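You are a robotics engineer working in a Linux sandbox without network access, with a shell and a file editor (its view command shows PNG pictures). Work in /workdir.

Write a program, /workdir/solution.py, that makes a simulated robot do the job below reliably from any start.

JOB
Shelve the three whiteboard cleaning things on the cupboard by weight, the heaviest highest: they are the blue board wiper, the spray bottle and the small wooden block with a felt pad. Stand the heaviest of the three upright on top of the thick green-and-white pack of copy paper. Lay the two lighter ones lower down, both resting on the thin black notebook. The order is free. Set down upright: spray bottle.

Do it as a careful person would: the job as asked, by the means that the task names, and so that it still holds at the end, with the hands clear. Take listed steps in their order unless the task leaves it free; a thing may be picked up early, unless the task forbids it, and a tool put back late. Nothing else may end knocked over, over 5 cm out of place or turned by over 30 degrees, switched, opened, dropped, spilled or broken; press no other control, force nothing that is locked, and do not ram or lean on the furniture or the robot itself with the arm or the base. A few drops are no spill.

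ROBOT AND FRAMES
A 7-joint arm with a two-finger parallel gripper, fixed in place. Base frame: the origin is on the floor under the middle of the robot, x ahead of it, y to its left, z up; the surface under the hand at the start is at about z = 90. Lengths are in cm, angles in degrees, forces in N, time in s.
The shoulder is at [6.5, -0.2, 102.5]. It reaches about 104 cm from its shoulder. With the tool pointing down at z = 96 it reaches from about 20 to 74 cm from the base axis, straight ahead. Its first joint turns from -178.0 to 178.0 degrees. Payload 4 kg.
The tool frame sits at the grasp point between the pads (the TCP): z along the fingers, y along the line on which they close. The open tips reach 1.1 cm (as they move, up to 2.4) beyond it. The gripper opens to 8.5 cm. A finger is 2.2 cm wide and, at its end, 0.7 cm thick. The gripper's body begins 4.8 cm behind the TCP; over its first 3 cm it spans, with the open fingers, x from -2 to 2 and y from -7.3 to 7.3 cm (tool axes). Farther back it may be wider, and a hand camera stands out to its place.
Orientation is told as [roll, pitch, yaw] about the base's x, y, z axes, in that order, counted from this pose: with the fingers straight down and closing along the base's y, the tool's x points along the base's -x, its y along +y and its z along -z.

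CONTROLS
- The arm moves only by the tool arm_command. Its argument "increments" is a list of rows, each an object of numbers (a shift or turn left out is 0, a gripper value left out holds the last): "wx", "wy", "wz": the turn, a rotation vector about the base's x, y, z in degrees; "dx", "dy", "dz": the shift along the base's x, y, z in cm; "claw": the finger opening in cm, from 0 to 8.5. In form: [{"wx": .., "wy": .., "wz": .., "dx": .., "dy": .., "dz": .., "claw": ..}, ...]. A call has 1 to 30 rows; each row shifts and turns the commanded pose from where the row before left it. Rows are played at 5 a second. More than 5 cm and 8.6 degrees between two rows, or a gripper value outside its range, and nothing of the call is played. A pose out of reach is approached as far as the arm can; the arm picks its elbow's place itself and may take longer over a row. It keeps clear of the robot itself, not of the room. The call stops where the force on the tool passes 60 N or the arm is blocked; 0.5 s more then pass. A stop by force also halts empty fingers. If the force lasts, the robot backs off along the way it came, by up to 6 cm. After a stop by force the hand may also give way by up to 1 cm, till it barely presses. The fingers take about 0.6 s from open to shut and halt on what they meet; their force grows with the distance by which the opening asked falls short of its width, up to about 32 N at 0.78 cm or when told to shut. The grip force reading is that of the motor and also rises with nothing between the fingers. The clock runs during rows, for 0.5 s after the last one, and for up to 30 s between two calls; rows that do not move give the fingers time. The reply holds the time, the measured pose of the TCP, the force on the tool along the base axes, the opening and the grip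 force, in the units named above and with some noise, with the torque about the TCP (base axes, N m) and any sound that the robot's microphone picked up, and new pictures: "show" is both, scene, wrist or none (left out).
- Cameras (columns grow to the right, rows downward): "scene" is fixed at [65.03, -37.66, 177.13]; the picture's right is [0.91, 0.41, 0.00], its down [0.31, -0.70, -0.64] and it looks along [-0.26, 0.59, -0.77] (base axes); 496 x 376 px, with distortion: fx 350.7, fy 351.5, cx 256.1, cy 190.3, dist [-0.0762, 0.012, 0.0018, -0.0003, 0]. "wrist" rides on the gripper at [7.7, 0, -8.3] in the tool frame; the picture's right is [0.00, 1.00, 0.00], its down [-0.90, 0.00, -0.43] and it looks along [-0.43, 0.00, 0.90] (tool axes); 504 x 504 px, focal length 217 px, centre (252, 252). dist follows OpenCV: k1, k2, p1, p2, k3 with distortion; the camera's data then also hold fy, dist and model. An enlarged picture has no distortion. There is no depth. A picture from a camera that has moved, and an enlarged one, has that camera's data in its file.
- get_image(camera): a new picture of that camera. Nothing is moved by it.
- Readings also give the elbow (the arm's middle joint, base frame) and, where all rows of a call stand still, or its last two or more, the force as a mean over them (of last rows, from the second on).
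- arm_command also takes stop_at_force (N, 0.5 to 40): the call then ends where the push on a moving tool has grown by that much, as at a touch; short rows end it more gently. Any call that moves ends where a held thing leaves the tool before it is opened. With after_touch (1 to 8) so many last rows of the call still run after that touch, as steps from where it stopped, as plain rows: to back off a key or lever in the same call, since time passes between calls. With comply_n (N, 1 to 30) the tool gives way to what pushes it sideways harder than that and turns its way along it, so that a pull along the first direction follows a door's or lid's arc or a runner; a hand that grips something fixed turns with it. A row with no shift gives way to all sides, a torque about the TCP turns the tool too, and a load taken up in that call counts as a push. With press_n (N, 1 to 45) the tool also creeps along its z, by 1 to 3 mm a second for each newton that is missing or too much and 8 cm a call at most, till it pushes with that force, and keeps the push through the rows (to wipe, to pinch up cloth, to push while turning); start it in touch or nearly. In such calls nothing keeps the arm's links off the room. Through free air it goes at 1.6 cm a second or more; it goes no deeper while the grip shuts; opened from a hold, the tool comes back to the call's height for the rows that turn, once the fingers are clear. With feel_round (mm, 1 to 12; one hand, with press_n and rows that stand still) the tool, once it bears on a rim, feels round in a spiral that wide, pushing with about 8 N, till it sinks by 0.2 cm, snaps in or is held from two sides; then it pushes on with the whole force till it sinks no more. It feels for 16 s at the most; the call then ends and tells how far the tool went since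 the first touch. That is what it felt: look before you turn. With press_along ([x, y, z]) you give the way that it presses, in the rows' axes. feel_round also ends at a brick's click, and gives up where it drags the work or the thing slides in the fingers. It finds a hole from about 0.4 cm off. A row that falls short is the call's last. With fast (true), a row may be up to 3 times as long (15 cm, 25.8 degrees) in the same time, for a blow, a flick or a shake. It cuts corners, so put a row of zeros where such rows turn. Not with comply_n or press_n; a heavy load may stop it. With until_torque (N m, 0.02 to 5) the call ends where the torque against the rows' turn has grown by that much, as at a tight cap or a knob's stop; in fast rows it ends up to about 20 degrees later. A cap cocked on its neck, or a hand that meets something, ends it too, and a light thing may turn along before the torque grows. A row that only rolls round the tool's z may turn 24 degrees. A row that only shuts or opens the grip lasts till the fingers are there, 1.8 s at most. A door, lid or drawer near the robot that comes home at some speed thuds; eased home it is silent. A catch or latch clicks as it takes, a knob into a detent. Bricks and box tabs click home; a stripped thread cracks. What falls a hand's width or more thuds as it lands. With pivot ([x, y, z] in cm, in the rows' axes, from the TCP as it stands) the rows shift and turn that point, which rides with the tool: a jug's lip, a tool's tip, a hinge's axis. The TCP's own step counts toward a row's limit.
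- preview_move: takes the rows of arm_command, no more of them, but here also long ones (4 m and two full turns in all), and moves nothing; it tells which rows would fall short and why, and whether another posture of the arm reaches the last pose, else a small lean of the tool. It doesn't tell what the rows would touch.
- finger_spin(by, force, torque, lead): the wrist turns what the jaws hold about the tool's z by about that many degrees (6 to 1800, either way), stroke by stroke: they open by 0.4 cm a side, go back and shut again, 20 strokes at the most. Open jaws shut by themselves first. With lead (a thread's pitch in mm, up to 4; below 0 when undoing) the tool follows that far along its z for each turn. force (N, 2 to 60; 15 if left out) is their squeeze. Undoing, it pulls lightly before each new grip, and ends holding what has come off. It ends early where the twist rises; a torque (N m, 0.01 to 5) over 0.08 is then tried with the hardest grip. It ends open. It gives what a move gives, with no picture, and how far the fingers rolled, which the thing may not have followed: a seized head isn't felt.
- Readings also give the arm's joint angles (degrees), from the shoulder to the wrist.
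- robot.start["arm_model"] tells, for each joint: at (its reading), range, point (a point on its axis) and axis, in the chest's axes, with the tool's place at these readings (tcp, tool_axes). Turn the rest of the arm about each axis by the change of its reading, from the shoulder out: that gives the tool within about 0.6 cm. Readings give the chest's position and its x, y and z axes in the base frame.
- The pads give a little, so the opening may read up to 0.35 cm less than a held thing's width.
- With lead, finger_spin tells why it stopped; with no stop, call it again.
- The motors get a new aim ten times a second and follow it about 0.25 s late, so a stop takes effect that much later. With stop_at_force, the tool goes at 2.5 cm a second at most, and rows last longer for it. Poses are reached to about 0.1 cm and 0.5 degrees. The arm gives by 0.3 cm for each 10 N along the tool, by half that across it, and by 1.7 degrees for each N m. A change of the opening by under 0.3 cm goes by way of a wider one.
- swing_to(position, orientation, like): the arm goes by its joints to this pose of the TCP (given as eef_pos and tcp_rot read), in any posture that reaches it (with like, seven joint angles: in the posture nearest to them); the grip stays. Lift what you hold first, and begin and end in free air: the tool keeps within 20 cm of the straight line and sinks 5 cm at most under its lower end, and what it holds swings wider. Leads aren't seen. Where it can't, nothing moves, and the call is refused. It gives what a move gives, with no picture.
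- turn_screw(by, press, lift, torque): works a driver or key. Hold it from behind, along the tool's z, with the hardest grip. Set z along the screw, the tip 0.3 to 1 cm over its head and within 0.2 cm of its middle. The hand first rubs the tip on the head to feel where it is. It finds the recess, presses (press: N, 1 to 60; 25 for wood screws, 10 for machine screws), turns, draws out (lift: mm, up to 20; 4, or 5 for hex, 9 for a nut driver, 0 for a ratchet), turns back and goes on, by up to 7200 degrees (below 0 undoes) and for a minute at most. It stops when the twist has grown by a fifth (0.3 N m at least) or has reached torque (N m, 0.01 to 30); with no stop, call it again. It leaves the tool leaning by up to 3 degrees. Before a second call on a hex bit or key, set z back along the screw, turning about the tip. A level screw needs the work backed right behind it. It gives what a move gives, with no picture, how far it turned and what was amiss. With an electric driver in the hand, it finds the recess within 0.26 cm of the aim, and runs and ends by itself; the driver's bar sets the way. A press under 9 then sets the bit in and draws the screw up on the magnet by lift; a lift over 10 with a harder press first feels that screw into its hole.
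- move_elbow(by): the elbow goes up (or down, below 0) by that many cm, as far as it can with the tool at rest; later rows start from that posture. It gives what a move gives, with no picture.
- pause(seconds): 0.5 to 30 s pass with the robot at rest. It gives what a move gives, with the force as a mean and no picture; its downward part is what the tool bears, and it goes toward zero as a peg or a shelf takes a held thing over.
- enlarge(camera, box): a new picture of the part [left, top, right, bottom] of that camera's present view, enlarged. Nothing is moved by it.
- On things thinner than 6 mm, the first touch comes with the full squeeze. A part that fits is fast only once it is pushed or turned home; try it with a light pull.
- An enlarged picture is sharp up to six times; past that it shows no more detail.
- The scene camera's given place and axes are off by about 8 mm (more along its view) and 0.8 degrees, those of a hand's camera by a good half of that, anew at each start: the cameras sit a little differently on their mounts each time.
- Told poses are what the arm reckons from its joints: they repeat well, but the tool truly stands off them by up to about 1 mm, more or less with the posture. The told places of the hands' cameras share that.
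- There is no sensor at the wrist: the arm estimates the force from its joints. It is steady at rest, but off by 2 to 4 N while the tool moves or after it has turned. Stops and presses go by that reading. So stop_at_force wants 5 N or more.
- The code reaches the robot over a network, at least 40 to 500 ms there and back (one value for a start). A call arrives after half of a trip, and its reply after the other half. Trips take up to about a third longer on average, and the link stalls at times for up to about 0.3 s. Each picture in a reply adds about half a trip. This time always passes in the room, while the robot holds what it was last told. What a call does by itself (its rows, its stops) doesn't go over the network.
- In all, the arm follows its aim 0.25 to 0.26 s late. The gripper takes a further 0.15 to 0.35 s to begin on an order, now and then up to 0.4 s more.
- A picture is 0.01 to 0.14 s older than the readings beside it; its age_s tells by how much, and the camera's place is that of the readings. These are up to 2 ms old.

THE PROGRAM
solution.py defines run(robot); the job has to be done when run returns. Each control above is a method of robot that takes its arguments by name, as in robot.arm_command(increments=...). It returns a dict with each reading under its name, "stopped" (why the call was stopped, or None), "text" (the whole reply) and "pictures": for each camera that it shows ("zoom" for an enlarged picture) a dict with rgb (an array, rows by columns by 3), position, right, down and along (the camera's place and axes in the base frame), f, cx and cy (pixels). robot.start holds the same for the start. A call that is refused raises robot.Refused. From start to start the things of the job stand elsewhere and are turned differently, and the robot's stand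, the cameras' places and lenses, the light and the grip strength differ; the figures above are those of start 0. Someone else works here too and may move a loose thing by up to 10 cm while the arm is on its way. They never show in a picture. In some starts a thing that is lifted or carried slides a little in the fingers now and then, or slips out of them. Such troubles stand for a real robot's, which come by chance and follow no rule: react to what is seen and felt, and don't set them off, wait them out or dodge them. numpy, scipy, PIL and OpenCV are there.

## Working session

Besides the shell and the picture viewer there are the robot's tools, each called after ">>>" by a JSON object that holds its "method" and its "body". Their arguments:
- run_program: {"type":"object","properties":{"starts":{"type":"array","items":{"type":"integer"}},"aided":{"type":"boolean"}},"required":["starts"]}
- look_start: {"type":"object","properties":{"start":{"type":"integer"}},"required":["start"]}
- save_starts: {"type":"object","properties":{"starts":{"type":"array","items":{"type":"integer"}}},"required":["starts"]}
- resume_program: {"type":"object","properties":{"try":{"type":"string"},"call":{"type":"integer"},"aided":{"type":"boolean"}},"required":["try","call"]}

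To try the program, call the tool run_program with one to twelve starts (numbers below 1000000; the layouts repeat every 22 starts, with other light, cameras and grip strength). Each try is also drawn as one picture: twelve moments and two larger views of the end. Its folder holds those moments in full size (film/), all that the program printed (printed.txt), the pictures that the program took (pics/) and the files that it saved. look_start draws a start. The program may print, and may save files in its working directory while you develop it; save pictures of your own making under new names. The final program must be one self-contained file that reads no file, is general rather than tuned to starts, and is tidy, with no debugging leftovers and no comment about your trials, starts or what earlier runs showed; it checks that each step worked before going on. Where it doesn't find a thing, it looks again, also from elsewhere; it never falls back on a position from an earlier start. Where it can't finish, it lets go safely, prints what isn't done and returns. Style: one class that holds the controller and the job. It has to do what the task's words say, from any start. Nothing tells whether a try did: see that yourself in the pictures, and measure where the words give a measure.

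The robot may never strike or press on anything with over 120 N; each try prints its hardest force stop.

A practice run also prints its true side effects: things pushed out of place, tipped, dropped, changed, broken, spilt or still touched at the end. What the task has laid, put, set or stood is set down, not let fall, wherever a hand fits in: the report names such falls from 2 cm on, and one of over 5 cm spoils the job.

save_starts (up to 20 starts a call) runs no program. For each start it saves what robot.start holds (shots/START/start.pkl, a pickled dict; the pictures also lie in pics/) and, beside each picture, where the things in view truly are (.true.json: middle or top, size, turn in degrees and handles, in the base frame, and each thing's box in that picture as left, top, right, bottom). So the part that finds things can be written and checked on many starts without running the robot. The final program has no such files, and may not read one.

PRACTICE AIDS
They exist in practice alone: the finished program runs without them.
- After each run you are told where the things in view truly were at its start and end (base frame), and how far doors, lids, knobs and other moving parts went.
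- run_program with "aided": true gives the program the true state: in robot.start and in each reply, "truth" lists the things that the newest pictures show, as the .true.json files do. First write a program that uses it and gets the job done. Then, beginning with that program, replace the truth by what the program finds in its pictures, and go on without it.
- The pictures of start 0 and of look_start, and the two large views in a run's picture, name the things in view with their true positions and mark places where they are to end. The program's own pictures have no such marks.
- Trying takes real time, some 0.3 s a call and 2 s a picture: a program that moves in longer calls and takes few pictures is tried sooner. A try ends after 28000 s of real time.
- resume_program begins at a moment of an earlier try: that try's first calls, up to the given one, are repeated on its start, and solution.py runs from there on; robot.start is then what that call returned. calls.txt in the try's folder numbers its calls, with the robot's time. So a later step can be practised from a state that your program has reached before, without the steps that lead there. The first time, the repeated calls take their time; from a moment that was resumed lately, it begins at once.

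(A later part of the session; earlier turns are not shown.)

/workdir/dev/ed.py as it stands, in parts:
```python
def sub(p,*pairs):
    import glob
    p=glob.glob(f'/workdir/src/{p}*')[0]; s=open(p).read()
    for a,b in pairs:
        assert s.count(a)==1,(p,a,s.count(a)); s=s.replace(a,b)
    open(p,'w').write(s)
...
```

```bash
cd /workdir && cat src/p2_vision.py; cat dev/build.py; cat dev/bg2.py; cat dev/ed.py
```

```text
# ------------------------------------------------------------------------------------------ vision

PRESENT, DOUBT, ABSENT, IN_VIEW, SAME = 0.1, 0.05, -0.3, 0.35, 0.7

# Mean evidence (-1 to 1), the number of whole views it rests on, and evidence summed over solid angle.
Agreement = namedtuple("Agreement", "mean seen total")


def log_colours(rgb):
    """Per pixel: log(red / green), log(blue / green) and log(brightness)."""
    logs = np.log(cv2.GaussianBlur(rgb.astype(np.float32), (0, 0), 0.9) + 4)
    return np.dstack([logs[..., 0] - logs[..., 1], logs[..., 2] - logs[..., 1], logs.max(2)])


def wood_colour(pictures):
    """The log colour of the cupboard, the reddest large surface in view; other colours are told from it."""
    pixels = np.vstack([log_colours(picture["rgb"])[::3, ::3].reshape(-1, 3) for picture in pictures])
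    pixels = pixels[(pixels[:, 2] > np.percentile(pixels[:, 2], 40)) & (np.abs(pixels[:, 0]) < 0.55)]
    wood = np.percentile(pixels, 93, axis=0)
    for _ in range(3):
        wood = np.median(pixels[np.abs(pixels[:, 0] - wood[0]) < 0.07], axis=0)
    return wood


def colour_evidence(rgb, wood, scale):
    """For each colour a map: +1 where a pixel has it, -1 where not, DOUBT where shade or glare may hide it.

    The felt block differs little from the cupboard, so it is also compared with the wood right round it;
    scale is the number of pixels to a cm there. The last map holds the fine pattern of light and dark.
    """
    def above(value, softness):
        return np.clip(value / softness, -1, 1)

    def every(*tests):
        return np.min(tests, axis=0)

    red, blue, light = np.moveaxis(log_colours(rgb) - wood.astype(np.float32), 2, 0)
    bare = (np.abs(red) < 0.06) & (np.abs(blue) < 0.06) & (light > -0.7)
    if bare.mean() > 0.03:
        light = light - np.median(light[bare])
    cool, bluish = -0.2 - red, blue - 0.22
    strength, hue = np.hypot(cool, bluish), np.degrees(np.arctan2(bluish, cool))
    woody = every(above(red + 0.09, 0.04), above(0.3 - red, 0.1), above(light + 1.0, 0.2))
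    yellow = np.clip(cv2.GaussianBlur(0.2 * light + 0.12 * red - blue, (0, 0), 1.0), -0.15, 0.25)
    around = cv2.GaussianBlur(np.where(woody > 0, yellow, -0.03), (0, 0), 1.5 * scale)
    pattern = cv2.GaussianBlur(light, (0, 0), 0.15 * scale) - cv2.GaussianBlur(light, (0, 0), 0.6 * scale)

    def vivid(low, high):
        within = (high - low) / 2 - np.abs(wrap(hue - (low + high) / 2))
        return every(above(strength - 0.27, 0.12), np.maximum(above(within, 6), DOUBT), above(within + 20, 6), -woody)

    def grey(tint, shade):
        return every(above(tint - strength, 0.08), np.maximum(above(shade, 0.2), DOUBT), -woody)

    return np.array([woody, every(woody, above(yellow - 0.5 * around - 0.052, 0.06)), vivid(-17, 35), vivid(35, 90),
                     vivid(-75, -17), vivid(150, 215), grey(0.22, light + 0.65), grey(0.28, -0.5 - light), pattern])


def camera_place(picture):
    return make_place(picture["position"], np.column_stack([picture["right"], picture["down"], picture["along"]]))


def project(view, points):
    """Pixel coordinates of points; what is not ahead of the camera lands far outside the picture."""
    local = (points - view.place[:3, 3]) @ view.place[:3, :3]
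    return view.centre + view.focal * local[..., :2] / np.maximum(local[..., 2:], 0.05)


def rays_through(view, pixels):
    return np.column_stack([(pixels - view.centre) / view.focal, np.ones(len(pixels))]) @ view.place[:3, :3].T


def on_top(view, pixels):
    """Where the rays through pixels meet the cupboard top."""
    rays = rays_through(view, pixels)
    return view.place[:3, 3] + rays * (TOP - view.place[2, 3]) / rays[:, 2:]


def silhouette(view, point_sets, margin):
    """The pixels within a margin of the convex hull of any of the sets of points."""
    mask = np.zeros(view.evidence.shape[1:], np.uint8)
    for points in point_sets:
        outline = cv2.convexHull(np.clip(project(view, points), -9999, 9999).astype(np.int32))
        cv2.fillConvexPoly(mask, outline, 1)
        cv2.polylines(mask, [outline], True, 1, 2 * margin)
    return mask > 0


def make_view(picture, tool, opening, wood, mount=np.eye(4)):
    """A picture's camera and colour evidence, which is zero on the hand and on the picture's rim."""
    layers = colour_evidence(picture["rgb"], wood, picture["f"] / max(picture["position"][2] - TOP, 10))
    evidence = np.array([cv2.GaussianBlur(layer, (0, 0), 1.2) for layer in layers])
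    view = View(camera_place(picture) @ mount, picture["f"], np.array([picture["cx"], picture["cy"]]) - 0.5, evidence)
    evidence[:, silhouette(view, [apply(tool, points) for points in hand_outlines(opening)], 6)] = 0
    evidence[:, [0, -1]] = evidence[:, :, [0, -1]] = 0
    return view


def screened(view, boxes):
    """The view with the depths beyond which the boxes hide things from it."""
    _, height, width = view.evidence.shape
    rows, columns = range(1, height, 3), range(1, width, 3)
    depth = first_hit(view.place[:3, 3], rays_through(view, grid(rows, columns)[:, ::-1]), boxes, 0.4)
    return view._replace(depth=depth.reshape(len(rows), -1).repeat(3, 0).repeat(3, 1))


def look_up(view, points, colours):
    """The evidence for the colours at points (m, n, 3); zero where they are hidden."""
    _, height, width = view.evidence.shape
    pixels = np.clip(project(view, points), 0, [width - 1, height - 1]).astype(np.float32)
    rows = pixels[..., 1] + np.float32(height) * np.float32(colours)
    values = cv2.remap(view.evidence.reshape(-1, width), pixels[..., 0], rows, cv2.INTER_LINEAR)
    if view.depth is not None:
        ahead = (points - view.place[:3, 3]) @ view.place[:3, 2]
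        values *= ahead < cv2.remap(view.depth, pixels, None, cv2.INTER_NEAREST)
    return values


def discount_room(view, cupboard):
    """Walls and the robot's stand are pale or black too, so these colours count only before the cupboard."""
    _, height, width = view.evidence.shape
    spots = on_top(view, grid(range(height), range(width))[:, ::-1])
    beyond = (distance(spots, cupboard) > 0.5).reshape(height, width)
    for layer in (view.evidence[PALE], view.evidence[BLACK]):
        layer[beyond] = np.minimum(layer[beyond], DOUBT)


def unexplained(view, places):
    """The view without the evidence that the things at known places account for."""
    evidence = view.evidence.copy()
    for name, place in places.items():
        covered = silhouette(view, map(corners, placed(place, MODELS[name].parts)), 2)
        for colour in set(MODELS[name].skin.colours):
            evidence[colour][covered] = np.minimum(evidence[colour][covered], DOUBT)
    return view._replace(evidence=evidence)


def find_cupboard(views):
    """The cupboard as a box with y toward the wall behind it, or None."""
    axis = np.arange(-110, 110, 0.5)
    plane = grid(axis, axis, [TOP]).reshape(len(axis), len(axis), 3)
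    wood = sum(np.sign(look_up(view, plane, WOOD)) for view in views) >= (2 if len(views) > 3 else 1)
    wood = cv2.morphologyEx(wood.astype(np.uint8), cv2.MORPH_OPEN, np.ones((4, 4), np.uint8))
    count, labels, stats, _ = cv2.connectedComponentsWithStats(cv2.dilate(wood, np.ones((7, 7), np.uint8)))
    if count < 2:
        return None
    spots = plane[(labels == 1 + stats[1:, cv2.CC_STAT_AREA].argmax()) & (wood > 0)]
    centre, size, yaw = cv2.minAreaRect(spots[:, :2].astype(np.float32))
    place = level_place((*centre, TOP / 2), yaw + (90 if size[1] > size[0] else 0))
    if place[:2, 1] @ place[:2, 3] < 0:
        place = place @ level_place((0, 0, 0), 180)
    return Box(place, np.array([max(size), min(size), TOP]) / 2, 0.0)


def grain_matches(pictures, views, cupboard):
    """Pixels that show the same spot of the wood's grain: (view, pixels, other view, its pixels)."""
    cell, patch, reach = 0.2, 15, 14
    xs, ys = (np.arange(-half - 2, half + 2, cell) for half in cupboard.half[:2])
    plane = apply(cupboard.place, grid(xs, ys, cupboard.half[2:])).reshape(len(xs), len(ys), 3)
    grains, usable = [], []
    for picture, view in zip(pictures, views):
        light = np.log(picture["rgb"].mean(2, dtype=np.float32) + 4)
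        flat = cv2.remap(light, project(view, plane).astype(np.float32), None, cv2.INTER_LINEAR)
        grains.append(cv2.GaussianBlur(flat, (0, 0), 1.2) - cv2.GaussianBlur(flat, (0, 0), 3))
        bare = (look_up(view, plane, WOOD) > 0.05).astype(np.uint8)
        usable.append(cv2.erode(bare, np.ones((2 * patch + 9, 2 * patch + 9), np.uint8)) > 0)
    wide, matches = patch + reach, []
    for i, j in combinations(range(len(views)), 2):
        spots = []
        for r, c in product(range(wide, len(xs) - wide, 12), range(wide, len(ys) - wide, 12)):
            if not (usable[i][r, c] and usable[j][r, c]):
                continue
            likeness = cv2.matchTemplate(grains[j][r - wide:r + wide + 1, c - wide:c + wide + 1],
                                         grains[i][r - patch:r + patch + 1, c - patch:c + patch + 1],
                                         cv2.TM_CCOEFF_NORMED)
            a, b = np.unravel_index(likeness.argmax(), likeness.shape)
            if likeness[a, b] > 0.6 and min(a, b) > 0 and max(a, b) < 2 * reach:
                before, peak, after = np.array([likeness[a - 1:a + 2, b], likeness[a, b - 1:b + 2]]).T
                shift = np.array([a, b]) - reach + (after - before) / (4 * peak - 2 * before - 2 * after + 1e-9)
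                spots.append((plane[r, c], plane[r, c] + cupboard.place[:3, :2] @ shift * cell))
        if spots:
            here, there = np.swapaxes(spots, 0, 1)
            matches.append((views[i], project(views[i], here), views[j], project(views[j], there)))
    return matches


def fit_mount(matches):
    """How the camera sits on its mount: the correction under which the matches agree best."""
    def mount(values):
        return make_place(values[:3], euler("xyz", values[3:]))

    def misfits(values):
        def spots(view, pixels):
            return on_top(view._replace(place=view.place @ mount(values)), pixels)[:, :2]

        return np.concatenate([(spots(a, p) - spots(b, q)).ravel() for a, p, b, q in matches] + [0.1 * values])

    rough = least_squares(misfits, np.zeros(6), loss="soft_l1", f_scale=0.1).x
    return mount(least_squares(misfits, rough, loss="cauchy", f_scale=0.1).x)


def facing(view, places, skin):
    """A skin's points at each of the places, and the solid angle under which the camera sees each."""
    eyes = np.einsum("mi,mij->mj", view.place[:3, 3] - places[:, :3, 3], places[:, :3, :3])
    square = (eyes ** 2).sum(1)[:, None] - 2 * eyes @ skin.points.T + (skin.points ** 2).sum(1)
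    toward = eyes @ skin.areas.T - (skin.points * skin.areas).sum(1)
    return apply(places, skin.points), np.maximum(toward, 0) / (square * np.sqrt(square))


def likeliest(model, places, views, count):
    """The few distinct places, out of many, at which the model's sketch suits the views best."""
    scores = np.zeros(len(places))
    for view, first in product(views, range(0, len(places), 2000)):
        points, weights = facing(view, places[first:first + 2000], model.sketch)
        score = (look_up(view, points, model.sketch.colours) * weights).sum(1) / (weights.sum(1) + 1e-12)
        scores[first:first + 2000] += np.maximum(score, -0.3)
    best = []
    for _ in range(count):
        best.append(places[scores.argmax()])
        near = length(places[:, :3, 3] - best[-1][:3, 3]) < 3.5
        scores[near & (np.abs(places[:, :3, :3] - best[-1][:3, :3]).max((1, 2)) < 0.6)] = -np.inf
    return best


def exposed(model, place, view):
    """The model's skin without the points that its own overhangs hide from the view."""
    eye = view.place[:3, 3]
    seen = first_hit(eye, apply(place, model.skin.points) - eye, placed(place, model.overhangs), -0.05) > 1
    return Skin(*(values[seen] for values in model.skin))


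def agreement(model, place, views):
    """How well the views bear out that a thing is at a place."""
    evidence = seen = total = 0.0
    for view in views:
        skin = exposed(model, place, view)
        points, weights = facing(view, place[None], skin)
        shares = weights / (facing(view, place[None], model.skin)[1].sum() + 1e-12)
        values = look_up(view, points, skin.colours)
        evidence += (values * shares).sum()
        seen += shares[values != 0].sum()
        total += (values * weights).sum()
    return Agreement(evidence / max(seen, 1e-6), seen, total)


def sameness(model, place, views):
    """How alike (-1 to 1) two views show the pattern of light and dark on a thing at a place."""
    patterns = []
    for view in views:
        points, weights = facing(view, place[None], model.skin)
        patterns.append(look_up(view, points, PATTERN)[0] * (weights[0] > 0))
    a, b = np.array(patterns)[:, np.all(patterns, axis=0)]
    return a @ b / (length(a) * length(b) + 1e-9) if len(a) > 100 else 0.0


def refine(model, place, views, tumbled=False):
    """The best place near the given one. Only a tumbled thing may change its height and its lean."""
    rng = np.random.default_rng(0)
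    radius = length(model.hull.half[:2] if upright(place) else model.hull.half)
    scale, tries = ([1, 1, 1, 5, 5, 12], 120) if tumbled else ([1, 1, 0, 0, 0, 70 / radius], 30)
    for steps in ((1.2, 1.0, 0.7, 0.5, 0.4), (0.4, 0.3, 0.2, 0.12, 0.07, 0.04)):
        skins = [(view, exposed(model, place, view)) for view in views]
        for step in np.repeat(steps, 1 + tumbled):
            moves = np.vstack([np.zeros(6), rng.uniform(-step, step, (tries, 6))]) * scale
            pivot = place @ model.hull.place if tumbled else make_place((place @ model.hull.place)[:3, 3])
            places = pivot @ make_place(moves[:, :3], euler("xyz", moves[:, 3:])) @ np.linalg.inv(pivot) @ place
            scores = np.zeros(len(places))
            for view, skin in skins:
                points, weights = facing(view, places, skin)
                scores += (look_up(view, points, skin.colours) * weights).sum(1)
            place = places[scores.argmax()]
    return place


def settle(name, place, views):
    """Refines a place; a fallen bottle may lean on anything, which takes several views to tell."""
    return refine(MODELS[name], place, views, name == BOTTLE and not upright(place) and len(views) > 2)


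def moved_by(name, place, other):
    """The farthest that any corner of a thing has moved between two places."""
    points = corners(MODELS[name].hull) * (MODELS[name].period > 1)
    return length(apply(place, points) - apply(other, points)).max()


def support(points, known):
    """The height of the surface below each of the points."""
    heights = np.full(len(points), TOP)
    for name in filter(known.__contains__, (NOTEBOOK, PACK, WIPER)):
        half = MODELS[name].hull.half
        above = (np.abs(apply(np.linalg.inv(known[name]), points)[:, :2]) < half[:2]).all(1)
        heights[above & upright(known[name])] = known[name][2, 3] + 2 * half[2]
    return heights


def locate(name, rests, region, views, known):
    """Where in a region the views show a thing, lying in one of the given ways; None if nowhere."""
    model, others = MODELS[name], solids(known)
    views = [unexplained(view, known) for view in views]
    step = np.clip(0.7 * model.hull.half[:2].min(), 1, 3)
    spots = grid(*(np.arange(-half, half, step) for half in region.half[:2]), [0], range(0, model.period, 20))
    level = level_place(apply(region.place, spots[:, :3]) * [1, 1, 0], spots[:, 3])
    fits = []
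    for rest in rests:
        places = level @ rest
        middles = apply(places, model.parts[-1].place[None, :3, 3])[:, 0]
        heights = support(middles, known if name in SHELF else {})
        places[:, 2, 3] += heights
        middles[:, 2] += heights
        free = np.all([distance(middles, part) > model.hull.half.min() - 1 for part in others + ROBOT_BODY], axis=0)
        for place in likeliest(model, places[free], views, 4):
            place = refine(model, place, views)
            fits.append((agreement(model, place, views), place))
    _, place = max(fits, key=lambda pair: pair[0].total * (1.15 if upright(pair[1]) else 1))
    place = settle(name, place, views)
    fit = agreement(model, place, views)
    return place if fit.mean > PRESENT and fit.seen > IN_VIEW else None


import glob,sys
src='\n\n\n'.join(open(f).read().strip('\n') for f in sorted(glob.glob('/workdir/src/p*.py')))+'\n'
if 'final' in sys.argv: src=''.join(l for l in src.splitlines(True) if not l.rstrip().endswith('# DEV'))
else:
    src+=open('/workdir/dev/devtail.py').read()
    for a in sys.argv[1:]: src+=open(a).read()
open('/workdir/solution.py','w').write(src); compile(src,'solution.py','exec'); print(len(src.splitlines()),'lines')
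from common import *
for s in range(22):
    T,cup=layout(s); 
    class Rb: start=pickle.load(open(f'/workdir/shots/{s}/start.pkl','rb'))
    S=Shelver(Rb); S.places=T; S.lost=set(); S.cupboard=cup; t=time.time(); g=S.choose_grip(BOTTLE); r=S.choose_release(hold(BOTTLE,T[BOTTLE],g.pose,g.width),g.pose)
    print(s,'head' if g.width==HEAD else 'NECK','rel %.0f tilt %.0f open %.1f score %.1f'%(wrap(g.pose[3]-heading(T[BOTTLE][:3,0])),g.pose[5],g.opening,g.score),'clear %.1f own %.1f'%(clearance(way_in(g.pose),hand_balls(g.opening),S.obstacles(BOTTLE)).min(),clearance(way_in(g.pose)[:6],hand_balls(g.opening),solids({BOTTLE:T[BOTTLE]})).min()),'rel.score %.1f'%r.score,'%.1fs'%(time.time()-t))
def sub(p,*pairs):
    import glob
    p=glob.glob(f'/workdir/src/{p}*')[0]; s=open(p).read()
    for a,b in pairs:
        assert s.count(a)==1,(p,a,s.count(a)); s=s.replace(a,b)
    open(p,'w').write(s)
def between(p,a,b,new):
    import glob
    p=glob.glob(f'/workdir/src/{p}*')[0]; s=open(p).read(); assert s.count(a)==1,(a,s.count(a))
    i=s.index(a); j=s.index(b,i+1) if b else len(s); open(p,'w').write(s[:i]+new+s[j:])
```

```bash
cd /workdir/dev && python3 -c "
from ed import *
sub('p3',('np.minimum(away[away > -0.4], 0.7) - 3','np.minimum(away[away > -0.4], 0.7) - 3.8'))
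" && python3 build.py && python3 bg2.py; cat audit.py
```

```text
1378 lines
0 head rel 30 tilt 25 open 8.4 score 4.5 clear 2.7 own 1.7 rel.score -0.0 0.3s
1 head rel 0 tilt 35 open 8.4 score 5.5 clear 9.6 own 2.5 rel.score -0.0 0.2s
2 head rel 0 tilt 45 open 8.4 score 5.3 clear 4.4 own 1.9 rel.score -0.0 0.2s
3 head rel 150 tilt 50 open 8.4 score 3.3 clear 2.4 own 1.0 rel.score -0.0 0.1s
4 head rel 165 tilt 30 open 8.4 score 5.1 clear 4.5 own 2.4 rel.score -0.1 0.2s
5 head rel 45 tilt 30 open 8.4 score 2.1 clear 1.0 own 0.9 rel.score -0.0 0.3s
6 NECK rel -90 tilt 80 open 3.8 score 1.1 clear 3.0 own 0.5 rel.score -0.1 0.1s
7 head rel -165 tilt 45 open 7.2 score 4.7 clear 3.2 own 1.6 rel.score -0.0 0.2s
8 head rel 0 tilt 20 open 7.2 score 5.9 clear 3.2 own 2.0 rel.score -0.1 0.2s
9 head rel 0 tilt 35 open 8.4 score 5.5 clear 2.9 own 2.5 rel.score -0.0 0.2s
10 head rel -165 tilt 40 open 8.4 score 4.1 clear 1.8 own 2.0 rel.score -0.0 0.2s
11 head rel -15 tilt 20 open 7.2 score 5.4 clear 3.1 own 1.9 rel.score -0.1 0.3s
12 head rel 0 tilt 20 open 8.4 score 5.9 clear 8.8 own 2.7 rel.score -0.1 0.2s
13 head rel -180 tilt 35 open 8.4 score 5.5 clear 3.0 own 2.4 rel.score -0.0 0.2s
14 head rel 0 tilt 30 open 8.4 score 5.6 clear 7.8 own 2.7 rel.score -0.0 0.2s
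15 NECK rel -60 tilt 70 open 8.5 score 1.2 clear 1.4 own 1.6 rel.score -0.0 0.1s
16 head rel 0 tilt 30 open 8.4 score 5.6 clear 3.5 own 2.7 rel.score -0.0 0.2s
17 head rel 0 tilt 25 open 4.6 score 3.5 clear 0.9 own 0.7 rel.score -0.0 0.2s
18 head rel -180 tilt -20 open 8.4 score 5.9 clear 3.5 own 2.7 rel.score -0.2 0.2s
19 head rel -180 tilt 35 open 5.6 score 3.6 clear 0.9 own 1.2 rel.score -0.0 0.1s
20 head rel -180 tilt 35 open 8.4 score 5.5 clear 8.2 own 2.4 rel.score -0.0 0.2s
21 head rel 0 tilt 20 open 8.4 score 5.9 clear 8.1 own 2.7 rel.score -0.1 0.3s
from lg import *
NM={BOTTLE:'alcohol spray bottle',WIPER:'board wiper',BLOCK:'felt cleaning block'}
for f in sorted(sum([glob.glob(f'/workdir/runs/{a}*/log.pkl') for a in sys.argv[1:]],[])):
    L=pickle.load(open(f,'rb')); s=int(f.split('start')[1].split('/')[0]); T,cup=layout(s); n=-1; cur=None; near={}; R=L[0][2]; errs=[]; finds=[]; S=None; tilts={}; grips=[]
    wall=placed(cup.place,[box((-150,23.7,0),(150,60,150))])
    for name,k,r,t in L:
        if name=='trace':
            S=r
            if k[0]=='grip':
                cur=k[1]
                if cur==BOTTLE: grips.append('%s%.0f'%('h' if k[2][2]==2.4 else 'n',k[2][0][5]))
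            if k[0]=='find' and (n>10 or k[2] is None): finds.append('%d%s%s'%(n,k[1][:4],'?' if k[2] is None else ''))
            continue
        n+=1
        if name=='arm_command' and 'eef_pos' in r:
            a,b=tool_pose(toolof(R)),tool_pose(toolof(r)); b[3]=a[3]+wrap(b[3]-a[3]); P=tool_place(np.linspace(a,b,12)); balls=hand_balls(round(min(r['grip_width'],8.5),1))
            held=r['grip_force']>8 and r['grip_width']>1 and cur
            if held and tilts.get(cur,0)<15: balls=np.vstack([balls,fill_with_balls(placed(np.linalg.inv(P[0])@T[cur],MODELS[cur].parts))])
            for o,bx in [(o,placed(T[o],MODELS[o].parts)) for o in T if o!=cur and tilts.get(o,0)<15]+[('wall',wall)]:
                c=clearance(P,balls if not('stop_at_force' in k or 'claw' in k['increments'][0]) else hand_balls(round(min(r['grip_width'],8.5),1)),bx).min()
                if o in(NOTEBOOK,) and c>0.15 and b[2]<104 and not held or o==NOTEBOOK and held and c>0.15 and min(a[2],b[2])<95: continue
                if c<near.get(o,(1.2,))[0]: near[o]=(c,n)
            if k['increments'][0].get('claw')==0 and tilts.get(cur,0)<15: errs.append('%.1f/%.0f'%(length(err(cur,S['places'][cur],T[cur])[:2]),err(cur,S['places'][cur],T[cur])[2]))
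        if 'eef_pos' in r: R=r
        if 'truth' in r:
            T.update({a:b for a,b in truth_places(r['truth']).items() if a!=BOOKS})
            for th in r['truth']:
                for a,b in NM.items():
                    if th['name']==b: tilts[a]=th['tilt']
    print(f.split('/')[3],'inset',[round(float(inset(T[a],a,SHELF[a],T[SHELF[a]])),1) for a in SHELF],'tilt',list(tilts.values()),grips,'err',' '.join(errs),'| near',' '.join('%s %.1f@%d'%(o[:4],*v) for o,v in near.items()),'| finds',' '.join(finds),'cpu %.0f'%L[-1][3])
```

>>> {"method": "run_program", "body": {"starts": [22,47,26,49,71,28,29,32,33,59,39,41], "aided": true}}

```text
start 22: the program ran to its end; ended at 438 s after 216 calls; force stops 0; side effects: none; picture: runs/015_start22/film.png
truly, at the start (base frame, cm): alcohol spray bottle middle [23.2, 49.9, 101.2], turned -138.0 degrees; ream of paper middle [68.8, 12.4, 92.6], turned -44.0 degrees; felt cleaning block middle [20.7, 33.4, 91.2], turned 139.0 degrees; notebook middle [44.6, 35.3, 90.6], turned 166.0 degrees; board wiper middle [3.5, 54.2, 91.3], turned 158.0 degrees; alcohol spray bottle trigger middle [25.5, 51.9, 108.0], turned to -0.0 degrees (shut 0.0, open 20.0); glue stick middle [26.4, 44.8, 94.8], turned 45.0 degrees; book middle [22.4, 61.4, 101.7], turned -45.0 degrees; book middle [19.8, 64.1, 101.7], turned -45.0 degrees; book middle [17.2, 66.7, 101.7], turned -45.0 degrees
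truly, at the end (base frame, cm): alcohol spray bottle middle [69.9, 12.4, 106.4], turned -165.0 degrees; ream of paper middle [68.8, 12.4, 92.6], turned -44.0 degrees; felt cleaning block middle [42.1, 30.1, 92.5], turned 166.0 degrees; notebook middle [44.6, 35.3, 90.6], turned 166.0 degrees; board wiper middle [45.9, 40.3, 92.6], turned 165.0 degrees; glue stick middle [26.4, 44.8, 94.8], turned 45.0 degrees; book middle [22.4, 61.4, 101.7], turned -45.0 degrees; book middle [19.8, 64.1, 101.7], turned -45.0 degrees; book middle [17.2, 66.7, 101.7], turned -45.0 degrees
truly, parts that move: alcohol spray bottle trigger turns from 0 (shut) to 20 (open) degrees: -0 at the start, -0 to -0 on the way, -0 at the end
Setback: the spray bottle slipped out of the fingers
Setback: the spray bottle slipped out of the fingers
Setback: the board wiper slipped out of the fingers
Setback: the board wiper is no longer where it was
Setback: the felt block is no longer where it was
Setback: the felt block slipped out of the fingers

start 47: the program ran to its end; ended at 208 s after 95 calls; force stops 0; side effects: none; picture: runs/015_start47/film.png
truly, at the start (base frame, cm): alcohol spray bottle middle [38.0, 61.1, 101.2], turned 154.0 degrees; ream of paper middle [68.5, 15.4, 92.6], turned 42.0 degrees; felt cleaning block middle [30.6, 32.7, 91.2], turned -175.0 degrees; notebook middle [54.5, 41.4, 90.6], turned -117.0 degrees; board wiper middle [27.6, 54.3, 91.3], turned -132.0 degrees; glue stick middle [26.4, 44.8, 94.8], turned 45.0 degrees; book middle [22.4, 61.4, 101.7], turned -45.0 degrees; book middle [19.8, 64.1, 101.7], turned -45.0 degrees; alcohol spray bottle trigger middle [40.8, 59.7, 108.0], turned to -0.0 degrees (shut 0.0,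 open 20.0); book middle [17.2, 66.7, 101.7], turned -45.0 degrees
truly, at the end (base frame, cm): alcohol spray bottle middle [69.5, 14.3, 106.4], turned 147.0 degrees; ream of paper middle [68.5, 15.4, 92.6], turned 42.0 degrees; felt cleaning block middle [58.5, 40.2, 92.5], turned 153.0 degrees; notebook middle [54.5, 41.4, 90.6], turned -117.0 degrees; board wiper middle [50.0, 43.6, 92.6], turned -118.0 degrees; alcohol spray bottle trigger middle [72.0, 12.6, 113.2], turned to -0.0 degrees (shut 0.0, open 20.0)
truly, parts that move: alcohol spray bottle trigger turns from 0 (shut) to 20 (open) degrees: -0 at the start, -0 to -0 on the way, -0 at the end

start 26: the program ran to its end; ended at 201 s after 93 calls; force stops 0; side effects: none; picture: runs/015_start26/film.png
truly, at the start (base frame, cm): alcohol spray bottle middle [48.2, 41.5, 101.2], turned 119.0 degrees; ream of paper middle [64.6, 13.7, 92.6], turned -5.0 degrees; felt cleaning block middle [16.3, 32.0, 91.2], turned -132.0 degrees; notebook middle [35.6, 28.1, 90.6], turned -55.0 degrees; board wiper middle [9.1, 40.7, 91.3], turned -133.0 degrees; glue stick middle [22.8, 41.2, 94.8], turned 45.0 degrees; book middle [18.9, 57.9, 101.7], turned -45.0 degrees; book middle [16.3, 60.5, 101.7], turned -45.0 degrees; book middle [13.7, 63.1, 101.7], turned -45.0 degrees; alcohol spray bottle trigger middle [49.7, 38.9, 108.0], turned to -0.0 degrees (shut 0.0, open 20.0)
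truly, at the end (base frame, cm): alcohol spray bottle middle [64.4, 12.8, 106.4], turned 55.0 degrees; ream of paper middle [64.6, 13.7, 92.6], turned -5.0 degrees; felt cleaning block middle [29.7, 27.5, 92.5], turned -146.0 degrees; notebook middle [35.6, 28.1, 90.6], turned -55.0 degrees; board wiper middle [40.3, 30.3, 92.6], turned 125.0 degrees; alcohol spray bottle trigger middle [62.6, 10.3, 113.2], turned to -0.0 degrees (shut 0.0, open 20.0)
truly, parts that move: alcohol spray bottle trigger turns from 0 (shut) to 20 (open) degrees: -0 at the start, -0 to -0 on the way, -0 at the end

start 49: the program ran to its end; ended at 197 s after 104 calls; force stops 0; side effects: none; picture: runs/015_start49/film.png
truly, at the start (base frame, cm): alcohol spray bottle middle [22.7, 51.3, 101.2], turned -142.0 degrees; ream of paper middle [66.1, 7.6, 92.6], turned -145.0 degrees; felt cleaning block middle [15.8, 30.5, 91.2], turned -69.0 degrees; notebook middle [44.8, 32.2, 90.6], turned 55.0 degrees; board wiper middle [7.0, 47.3, 91.3], turned 98.0 degrees; alcohol spray bottle trigger middle [25.2, 53.2, 108.0], turned to -0.0 degrees (shut 0.0, open 20.0); glue stick middle [22.8, 41.2, 94.8], turned 45.0 degrees; book middle [18.9, 57.9, 101.7], turned -45.0 degrees; book middle [16.3, 60.5, 101.7], turned -45.0 degrees; book middle [13.7, 63.1, 101.7], turned -45.0 degrees
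truly, at the end (base frame, cm): alcohol spray bottle middle [67.4, 7.9, 106.4], turned -175.0 degrees; ream of paper middle [66.1, 7.6, 92.6], turned -145.0 degrees; felt cleaning block middle [49.4, 28.3, 92.5], turned -125.0 degrees; notebook middle [44.8, 32.2, 90.6], turned 55.0 degrees; board wiper middle [41.1, 35.6, 92.6], turned 54.0 degrees; book middle [18.9, 57.9, 101.7], turned -45.0 degrees; book middle [16.3, 60.5, 101.7], turned -45.0 degrees; book middle [13.7, 63.1, 101.7], turned -45.0 degrees; glue stick middle [22.8, 41.2, 94.8], turned 45.0 degrees
truly, parts that move: alcohol spray bottle trigger turns from 0 (shut) to 20 (open) degrees: -0 at the start, -0 to -0 on the way, -0 at the end
Setback: the felt block is no longer where it was

start 71: the program ran to its end; ended at 213 s after 104 calls; force stops 0; side effects: none; picture: runs/015_start71/film.png
truly, at the start (base frame, cm): alcohol spray bottle middle [22.7, 51.3, 101.2], turned -142.0 degrees; ream of paper middle [66.1, 7.6, 92.6], turned -145.0 degrees; felt cleaning block middle [15.8, 30.5, 91.2], turned -69.0 degrees; notebook middle [44.8, 32.2, 90.6], turned 55.0 degrees; board wiper middle [7.0, 47.3, 91.3], turned 98.0 degrees; alcohol spray bottle trigger middle [25.2, 53.2, 108.0], turned to -0.0 degrees (shut 0.0, open 20.0); glue stick middle [22.8, 41.2, 94.8], turned 45.0 degrees; book middle [18.9, 57.9, 101.7], turned -45.0 degrees; book middle [16.3, 60.5, 101.7], turned -45.0 degrees; book middle [13.7, 63.1, 101.7], turned -45.0 degrees
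truly, at the end (base frame, cm): alcohol spray bottle middle [67.6, 8.1, 106.4], turned -175.0 degrees; ream of paper middle [66.1, 7.6, 92.6], turned -145.0 degrees; felt cleaning block middle [49.2, 29.7, 92.5], turned -125.0 degrees; notebook middle [44.8, 32.2, 90.6], turned 55.0 degrees; board wiper middle [40.7, 35.7, 92.6], turned 54.0 degrees; book middle [18.9, 57.9, 101.7], turned -45.0 degrees; book middle [16.3, 60.5, 101.7], turned -45.0 degrees; book middle [13.7, 63.1, 101.7], turned -45.0 degrees; glue stick middle [22.8, 41.2, 94.8], turned 45.0 degrees
truly, parts that move: alcohol spray bottle trigger turns from 0 (shut) to 20 (open) degrees: -0 at the start, -0 to -0 on the way, -0 at the end
Setback: the felt block is no longer where it was

start 28: the program ran to its end; ended at 214 s after 105 calls; force stops 0; side effects: none; picture: runs/015_start28/film.png
truly, at the start (base frame, cm): alcohol spray bottle middle [55.5, 21.7, 101.2], turned 0.0 degrees; ream of paper middle [42.6, -36.6, 92.6], turned -13.0 degrees; felt cleaning block middle [39.7, 23.3, 91.2], turned 35.0 degrees; notebook middle [40.7, -5.7, 90.6], turned 36.0 degrees; board wiper middle [36.8, 36.1, 91.3], turned 28.0 degrees; alcohol spray bottle trigger middle [52.4, 21.7, 108.0], turned to -0.0 degrees (shut 0.0, open 20.0); book middle [54.3, 31.3, 101.7], turned -90.0 degrees; book middle [54.3, 27.6, 101.7], turned -90.0 degrees; book middle [54.3, 35.0, 101.7], turned -90.0 degrees; glue stick middle [45.3, 13.0, 94.8], turned 0.0 degrees
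truly, at the end (base frame, cm): alcohol spray bottle middle [42.4, -36.2, 106.4], turned -85.0 degrees; ream of paper middle [42.6, -36.6, 92.6], turned -13.0 degrees; felt cleaning block middle [40.0, -0.6, 92.5], turned -53.0 degrees; notebook middle [40.7, -5.7, 90.6], turned 35.0 degrees; board wiper middle [43.8, -9.7, 92.6], turned 34.0 degrees; alcohol spray bottle trigger middle [42.1, -33.2, 113.2], turned to -0.0 degrees (shut 0.0, open 20.0)
truly, parts that move: alcohol spray bottle trigger turns from 0 (shut) to 20 (open) degrees: -0 at the start, -0 to -0 on the way, -0 at the end

start 29: the program ran to its end; ended at 228 s after 97 calls; force stops 0; side effects: none; picture: runs/015_start29/film.png
truly, at the start (base frame, cm): alcohol spray bottle middle [30.9, 59.4, 101.2], turned -13.0 degrees; ream of paper middle [64.9, 14.7, 92.6], turned 36.0 degrees; felt cleaning block middle [15.8, 39.7, 91.2], turned -157.0 degrees; notebook middle [46.3, 37.5, 90.6], turned -63.0 degrees; board wiper middle [11.9, 49.4, 91.3], turned -159.0 degrees; glue stick middle [22.9, 48.3, 94.8], turned 45.0 degrees; alcohol spray bottle trigger middle [27.9, 60.0, 108.0], turned to -0.0 degrees (shut 0.0, open 20.0); book middle [18.9, 65.0, 101.7], turned -45.0 degrees; book middle [16.3, 67.6, 101.7], turned -45.0 degrees; book middle [13.7, 70.2, 101.7], turned -45.0 degrees
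truly, at the end (base frame, cm): alcohol spray bottle middle [64.8, 15.0, 106.4], turned -37.0 degrees; ream of paper middle [64.9, 14.7, 92.6], turned 36.0 degrees; felt cleaning block middle [43.1, 34.2, 92.5], turned -153.0 degrees; notebook middle [46.3, 37.5, 90.6], turned -63.0 degrees; board wiper middle [50.6, 39.9, 92.6], turned 118.0 degrees; book middle [18.9, 65.0, 101.7], turned -45.0 degrees; glue stick middle [22.9, 48.3, 94.8], turned 45.0 degrees; book middle [16.3, 67.6, 101.7], turned -45.0 degrees; book middle [13.7, 70.2, 101.7], turned -45.0 degrees
truly, parts that move: alcohol spray bottle trigger turns from 0 (shut) to 20 (open) degrees: -0 at the start, -0 to -0 on the way, -0 at the end; left cupboard door slides from 0 (shut) to 335 (open) mm: 0 at the start, 0 to 0 on the way, 0 at the end

start 32: the program did not end by itself; ended at 141 s after 64 calls; force stops 0; side effects: none; picture: runs/015_start32/film.png
truly, at the start (base frame, cm): alcohol spray bottle middle [53.6, 57.4, 101.2], turned 7.0 degrees; ream of paper middle [74.7, 16.1, 92.6], turned -124.0 degrees; felt cleaning block middle [23.3, 36.6, 91.2], turned 129.0 degrees; notebook middle [51.1, 29.0, 90.6], turned 135.0 degrees; board wiper middle [29.5, 52.1, 91.3], turned 45.0 degrees; glue stick middle [33.5, 44.8, 94.8], turned 45.0 degrees; book middle [29.5, 61.4, 101.7], turned -45.0 degrees; alcohol spray bottle trigger middle [50.6, 57.0, 108.0], turned to -0.0 degrees (shut 0.0, open 20.0); book middle [26.9, 64.1, 101.7], turned -45.0 degrees; book middle [24.3, 66.7, 101.7], turned -45.0 degrees
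truly, at the end (base frame, cm): alcohol spray bottle middle [73.7, 16.4, 106.4], turned -19.0 degrees; ream of paper middle [74.7, 16.1, 92.6], turned -124.0 degrees; felt cleaning block middle [23.3, 36.6, 91.2], turned 129.0 degrees; notebook middle [51.1, 29.0, 90.6], turned 135.0 degrees; board wiper middle [47.1, 25.9, 92.6], turned -44.0 degrees; glue stick middle [33.5, 44.8, 94.8], turned 45.0 degrees; book middle [29.5, 61.4, 101.7], turned -45.0 degrees; book middle [26.9, 64.1, 101.7], turned -45.0 degrees; alcohol spray bottle trigger middle [70.8, 17.4, 113.2], turned to -0.0 degrees (shut 0.0, open 20.0); book middle [24.3, 66.7, 101.7], turned -45.0 degrees
truly, parts that move: alcohol spray bottle trigger turns from 0 (shut) to 20 (open) degrees: -0 at the start, -0 to -0 on the way, -0 at the end

start 33: the program ran to its end; ended at 410 s after 199 calls; force stops 0; side effects: none; picture: runs/015_start33/film.png
truly, at the start (base frame, cm): alcohol spray bottle middle [24.0, 53.6, 101.2], turned -135.0 degrees; ream of paper middle [62.1, 20.9, 92.6], turned 109.0 degrees; felt cleaning block middle [22.2, 35.9, 91.2], turned 73.0 degrees; notebook middle [42.4, 44.4, 90.6], turned 140.0 degrees; board wiper middle [5.9, 45.4, 91.3], turned 86.0 degrees; glue stick middle [19.3, 44.8, 94.8], turned 45.0 degrees
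truly, at the end (base frame, cm): alcohol spray bottle middle [63.4, 20.6, 106.4], turned -176.0 degrees; ream of paper middle [62.1, 20.9, 92.6], turned 109.0 degrees; felt cleaning block middle [42.7, 48.7, 92.5], turned 46.0 degrees; notebook middle [41.9, 45.9, 90.6], turned 135.0 degrees; board wiper middle [38.1, 41.5, 92.6], turned -41.0 degrees; alcohol spray bottle trigger middle [66.5, 20.8, 113.2], turned to -0.0 degrees (shut 0.0, open 20.0)
truly, parts that move: alcohol spray bottle trigger turns from 0 (shut) to 20 (open) degrees: -0 at the start, -0 to -0 on the way, -0 at the end
Setback: the spray bottle slipped out of the fingers
Setback: the felt block slipped out of the fingers

start 59: the program ran to its end; ended at 308 s after 152 calls; force stops 0; side effects: none; picture: runs/015_start59/film.png
truly, at the start (base frame, cm): alcohol spray bottle middle [45.3, 60.5, 101.2], turned -39.0 degrees; ream of paper middle [62.4, 18.1, 92.6], turned -129.0 degrees; felt cleaning block middle [34.5, 52.6, 91.2], turned -87.0 degrees; notebook middle [40.2, 32.1, 90.6], turned 149.0 degrees; board wiper middle [9.6, 53.2, 91.3], turned 134.0 degrees; glue stick middle [26.4, 44.8, 94.8], turned 45.0 degrees; book middle [22.4, 61.4, 101.7], turned -45.0 degrees; book middle [19.8, 64.1, 101.7], turned -45.0 degrees; alcohol spray bottle trigger middle [42.9, 62.4, 108.0], turned to -0.0 degrees (shut 0.0, open 20.0); book middle [17.2, 66.7, 101.7], turned -45.0 degrees
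truly, at the end (base frame, cm): alcohol spray bottle middle [63.5, 22.1, 106.4], turned -100.0 degrees; ream of paper middle [62.4, 18.1, 92.6], turned -129.0 degrees; felt cleaning block middle [36.2, 30.1, 92.5], turned -120.0 degrees; notebook middle [40.2, 32.1, 90.6], turned 149.0 degrees; board wiper middle [42.7, 36.4, 92.6], turned 148.0 degrees; glue stick middle [26.4, 44.8, 94.8], turned 45.0 degrees; book middle [22.4, 61.4, 101.7], turned -45.0 degrees; book middle [19.8, 64.1, 101.7], turned -45.0 degrees; book middle [17.2, 66.7, 101.7], turned -45.0 degrees
truly, parts that move: alcohol spray bottle trigger turns from 0 (shut) to 20 (open) degrees: -0 at the start, -0 to -0 on the way, -0 at the end
Setback: the spray bottle slipped out of the fingers

start 39: the program ran to its end; ended at 219 s after 97 calls; force stops 0; side effects: none; picture: runs/015_start39/film.png
truly, at the start (base frame, cm): alcohol spray bottle middle [39.2, 59.6, 101.2], turned -138.0 degrees; ream of paper middle [63.8, 3.8, 92.6], turned -39.0 degrees; felt cleaning block middle [22.8, 37.3, 91.2], turned -113.0 degrees; notebook middle [44.3, 33.6, 90.6], turned 180.0 degrees; board wiper middle [12.2, 43.1, 91.3], turned -60.0 degrees; book middle [26.0, 57.9, 101.7], turned -45.0 degrees; book middle [23.3, 60.5, 101.7], turned -45.0 degrees; glue stick middle [29.9, 41.2, 94.8], turned 45.0 degrees; book middle [20.7, 63.1, 101.7], turned -45.0 degrees; alcohol spray bottle trigger middle [41.5, 61.6, 108.0], turned to -0.0 degrees (shut 0.0, open 20.0)
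truly, at the end (base frame, cm): alcohol spray bottle middle [65.1, 3.2, 106.4], turned 171.0 degrees; ream of paper middle [63.8, 3.8, 92.6], turned -39.0 degrees; felt cleaning block middle [46.0, 37.9, 92.5], turned -91.0 degrees; notebook middle [44.3, 33.6, 90.6], turned 180.0 degrees; board wiper middle [44.2, 28.9, 92.6], turned 179.0 degrees; alcohol spray bottle trigger middle [68.2, 2.7, 113.2], turned to -0.0 degrees (shut 0.0, open 20.0)
truly, parts that move: alcohol spray bottle trigger turns from 0 (shut) to 20 (open) degrees: -0 at the start, -0 to -0 on the way, -0 at the end

start 41: the program ran to its end; ended at 244 s after 130 calls; force stops 0; side effects: none; picture: runs/015_start41/film.png
truly, at the start (base frame, cm): alcohol spray bottle middle [42.8, 61.6, 101.2], turned 90.0 degrees; ream of paper middle [60.8, 19.8, 92.6], turned 45.0 degrees; felt cleaning block middle [29.2, 52.1, 91.2], turned 111.0 degrees; notebook middle [36.6, 29.1, 90.6], turned 46.0 degrees; board wiper middle [6.2, 49.4, 91.3], turned 99.0 degrees; glue stick middle [22.9, 48.3, 94.8], turned 45.0 degrees; book middle [18.9, 65.0, 101.7], turned -45.0 degrees; book middle [16.3, 67.6, 101.7], turned -45.0 degrees; book middle [13.7, 70.2, 101.7], turned -45.0 degrees; alcohol spray bottle trigger middle [42.8, 58.5, 108.0], turned to -0.0 degrees (shut 0.0, open 20.0)
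truly, at the end (base frame, cm): alcohol spray bottle middle [60.2, 19.2, 106.4], turned 44.0 degrees; ream of paper middle [60.8, 19.8, 92.6], turned 45.0 degrees; felt cleaning block middle [39.8, 26.1, 92.5], turned 46.0 degrees; notebook middle [36.6, 29.1, 90.6], turned 46.0 degrees; board wiper middle [33.2, 32.6, 92.6], turned 46.0 degrees; glue stick middle [22.9, 48.3, 94.8], turned 45.0 degrees; book middle [18.9, 65.0, 101.7], turned -45.0 degrees; book middle [16.3, 67.6, 101.7], turned -45.0 degrees; book middle [13.7, 70.2, 101.7], turned -45.0 degrees
truly, parts that move: alcohol spray bottle trigger turns from 0 (shut) to 20 (open) degrees: -0 at the start, -0 to -0 on the way, -0 at the end
Setback: the board wiper slipped out of the fingers
Setback: the board wiper is no longer where it was
```

```bash
cd /workdir && ls runs/015_start32; cat runs/015_start32/printed.txt; tail -5 runs/015_start32/calls.txt; cd dev; python3 audit.py 015; cat devtail.py
```

```text
calls.txt
film
film.png
pics
printed.txt
solution.py
60 134.5 s arm_command
61 136.1 s arm_command
62 137.7 s arm_command
63 140.7 s arm_command
64 141.0 s get_image
015_start22 inset [5.7, 1.9, 2.5] tilt [0, 0, 0] ['h25', 'h25', 'h25'] err 0.1/0 0.0/-1 0.1/0 0.2/0 0.2/0 0.2/1 | near glue 1.1@48 note 0.1@204 | finds 33spra 58spra 117boar 128boar 156felt 183felt cpu 126
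015_start26 inset [5.6, 1.1, 1.7] tilt [0, 0, 0] ['h30'] err 0.3/-0 0.5/-0 0.4/0 | near  | finds  cpu 44
015_start28 inset [5.4, 1.7, 2.2] tilt [0, 0, 0] ['n80'] err 0.4/-2 0.1/0 0.1/1 | near note 1.0@88 | finds  cpu 42
015_start29 inset [5.4, 1.8, 2.6] tilt [0, 0, 0] ['h45'] err 0.3/-0 0.2/0 0.2/0 | near  | finds  cpu 40
015_start33 inset [5.7, 1.4, 3.8] tilt [0, 0, 0] ['h-25', 'n-9', 'h25'] err 1.9/-0 0.1/0 0.2/0 0.1/0 0.1/1 | near glue 0.5@64 pack 0.1@75 spra 0.9@80 note 0.6@128 | finds 39spra 79pack? 79spra 108spra 115pack 162felt cpu 104
015_start39 inset [6.2, 1.9, 2.6] tilt [0, 0, 0] ['h25'] err 0.2/-0 0.3/1 0.1/1 | near book 0.9@20 | finds  cpu 41
015_start41 inset [7.9, 1.8, 3.8] tilt [0, 0, 0] ['h35'] err 0.2/-0 0.3/-1 0.2/0 0.1/0 | near note -0.0@93 | finds 69boar 78boar cpu 58
015_start47 inset [5.3, 1.9, 2.8] tilt [0, 0, 0] ['h40'] err 0.2/0 0.1/0 0.0/0 | near book 0.8@50 note 1.2@80 | finds  cpu 42
015_start49 inset [6.2, 1.3, 2.1] tilt [0, 0, 0] ['h25'] err 0.1/-1 0.3/0 0.3/0 | near book 0.3@20 | finds 67felt cpu 47
015_start59 inset [5.1, 1.9, 2.8] tilt [0, 0, 0] ['n70', 'n-5'] err 0.1/-1 0.1/-0 0.3/-1 | near book 0.7@100 | finds 37spra 84spra cpu 78
015_start71 inset [6.3, 1.4, 3.1] tilt [0, 0, 0] ['h25'] err 0.1/-0 0.2/0 0.2/-1 | near book 0.2@20 | finds 67felt cpu 47


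import pickle as _pickle, time as _time, traceback as _tb
class _Proxy:
    def __init__(s, robot):
        s._r = robot; s.start = robot.start; s.Refused = robot.Refused; s.log = [("start", {}, dict(robot.start), 0)]
    def __getattr__(s, name):
        def call(**k):
            try: r = getattr(s._r, name)(**k)
            except s._r.Refused as e:
                s.log.append((name, k, {"refused": str(e)}, _time.process_time())); raise
            s.log.append((name, k, dict(r), _time.process_time())); return r
        return call
def _plain(x):
    return tuple(_plain(y) for y in x) if isinstance(x, tuple) else x
def _trace(self, *a):
    self.robot.log.append(("trace", _plain(a), {"places": {k: v.copy() for k, v in self.places.items()}, "lost": set(self.lost), "load": _plain(self.load), "mount": self.mount, "wood": self.wood, "cupboard": _plain(self.cupboard)}, _time.process_time()))
Shelver.trace = _trace
def run(robot):
    p = _Proxy(robot); s = Shelver(p)
    try:
        if "_hook" in globals(): _hook(s)
        s.work()
    except Exception: print(_tb.format_exc()[-1500:])
    finally:
        s.trace("end"); _pickle.dump(p.log, open("log.pkl", "wb"))
import builtins as _b
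def print(*a):
    if not str(a[0]).startswith("The "): _b.print(*a)
```

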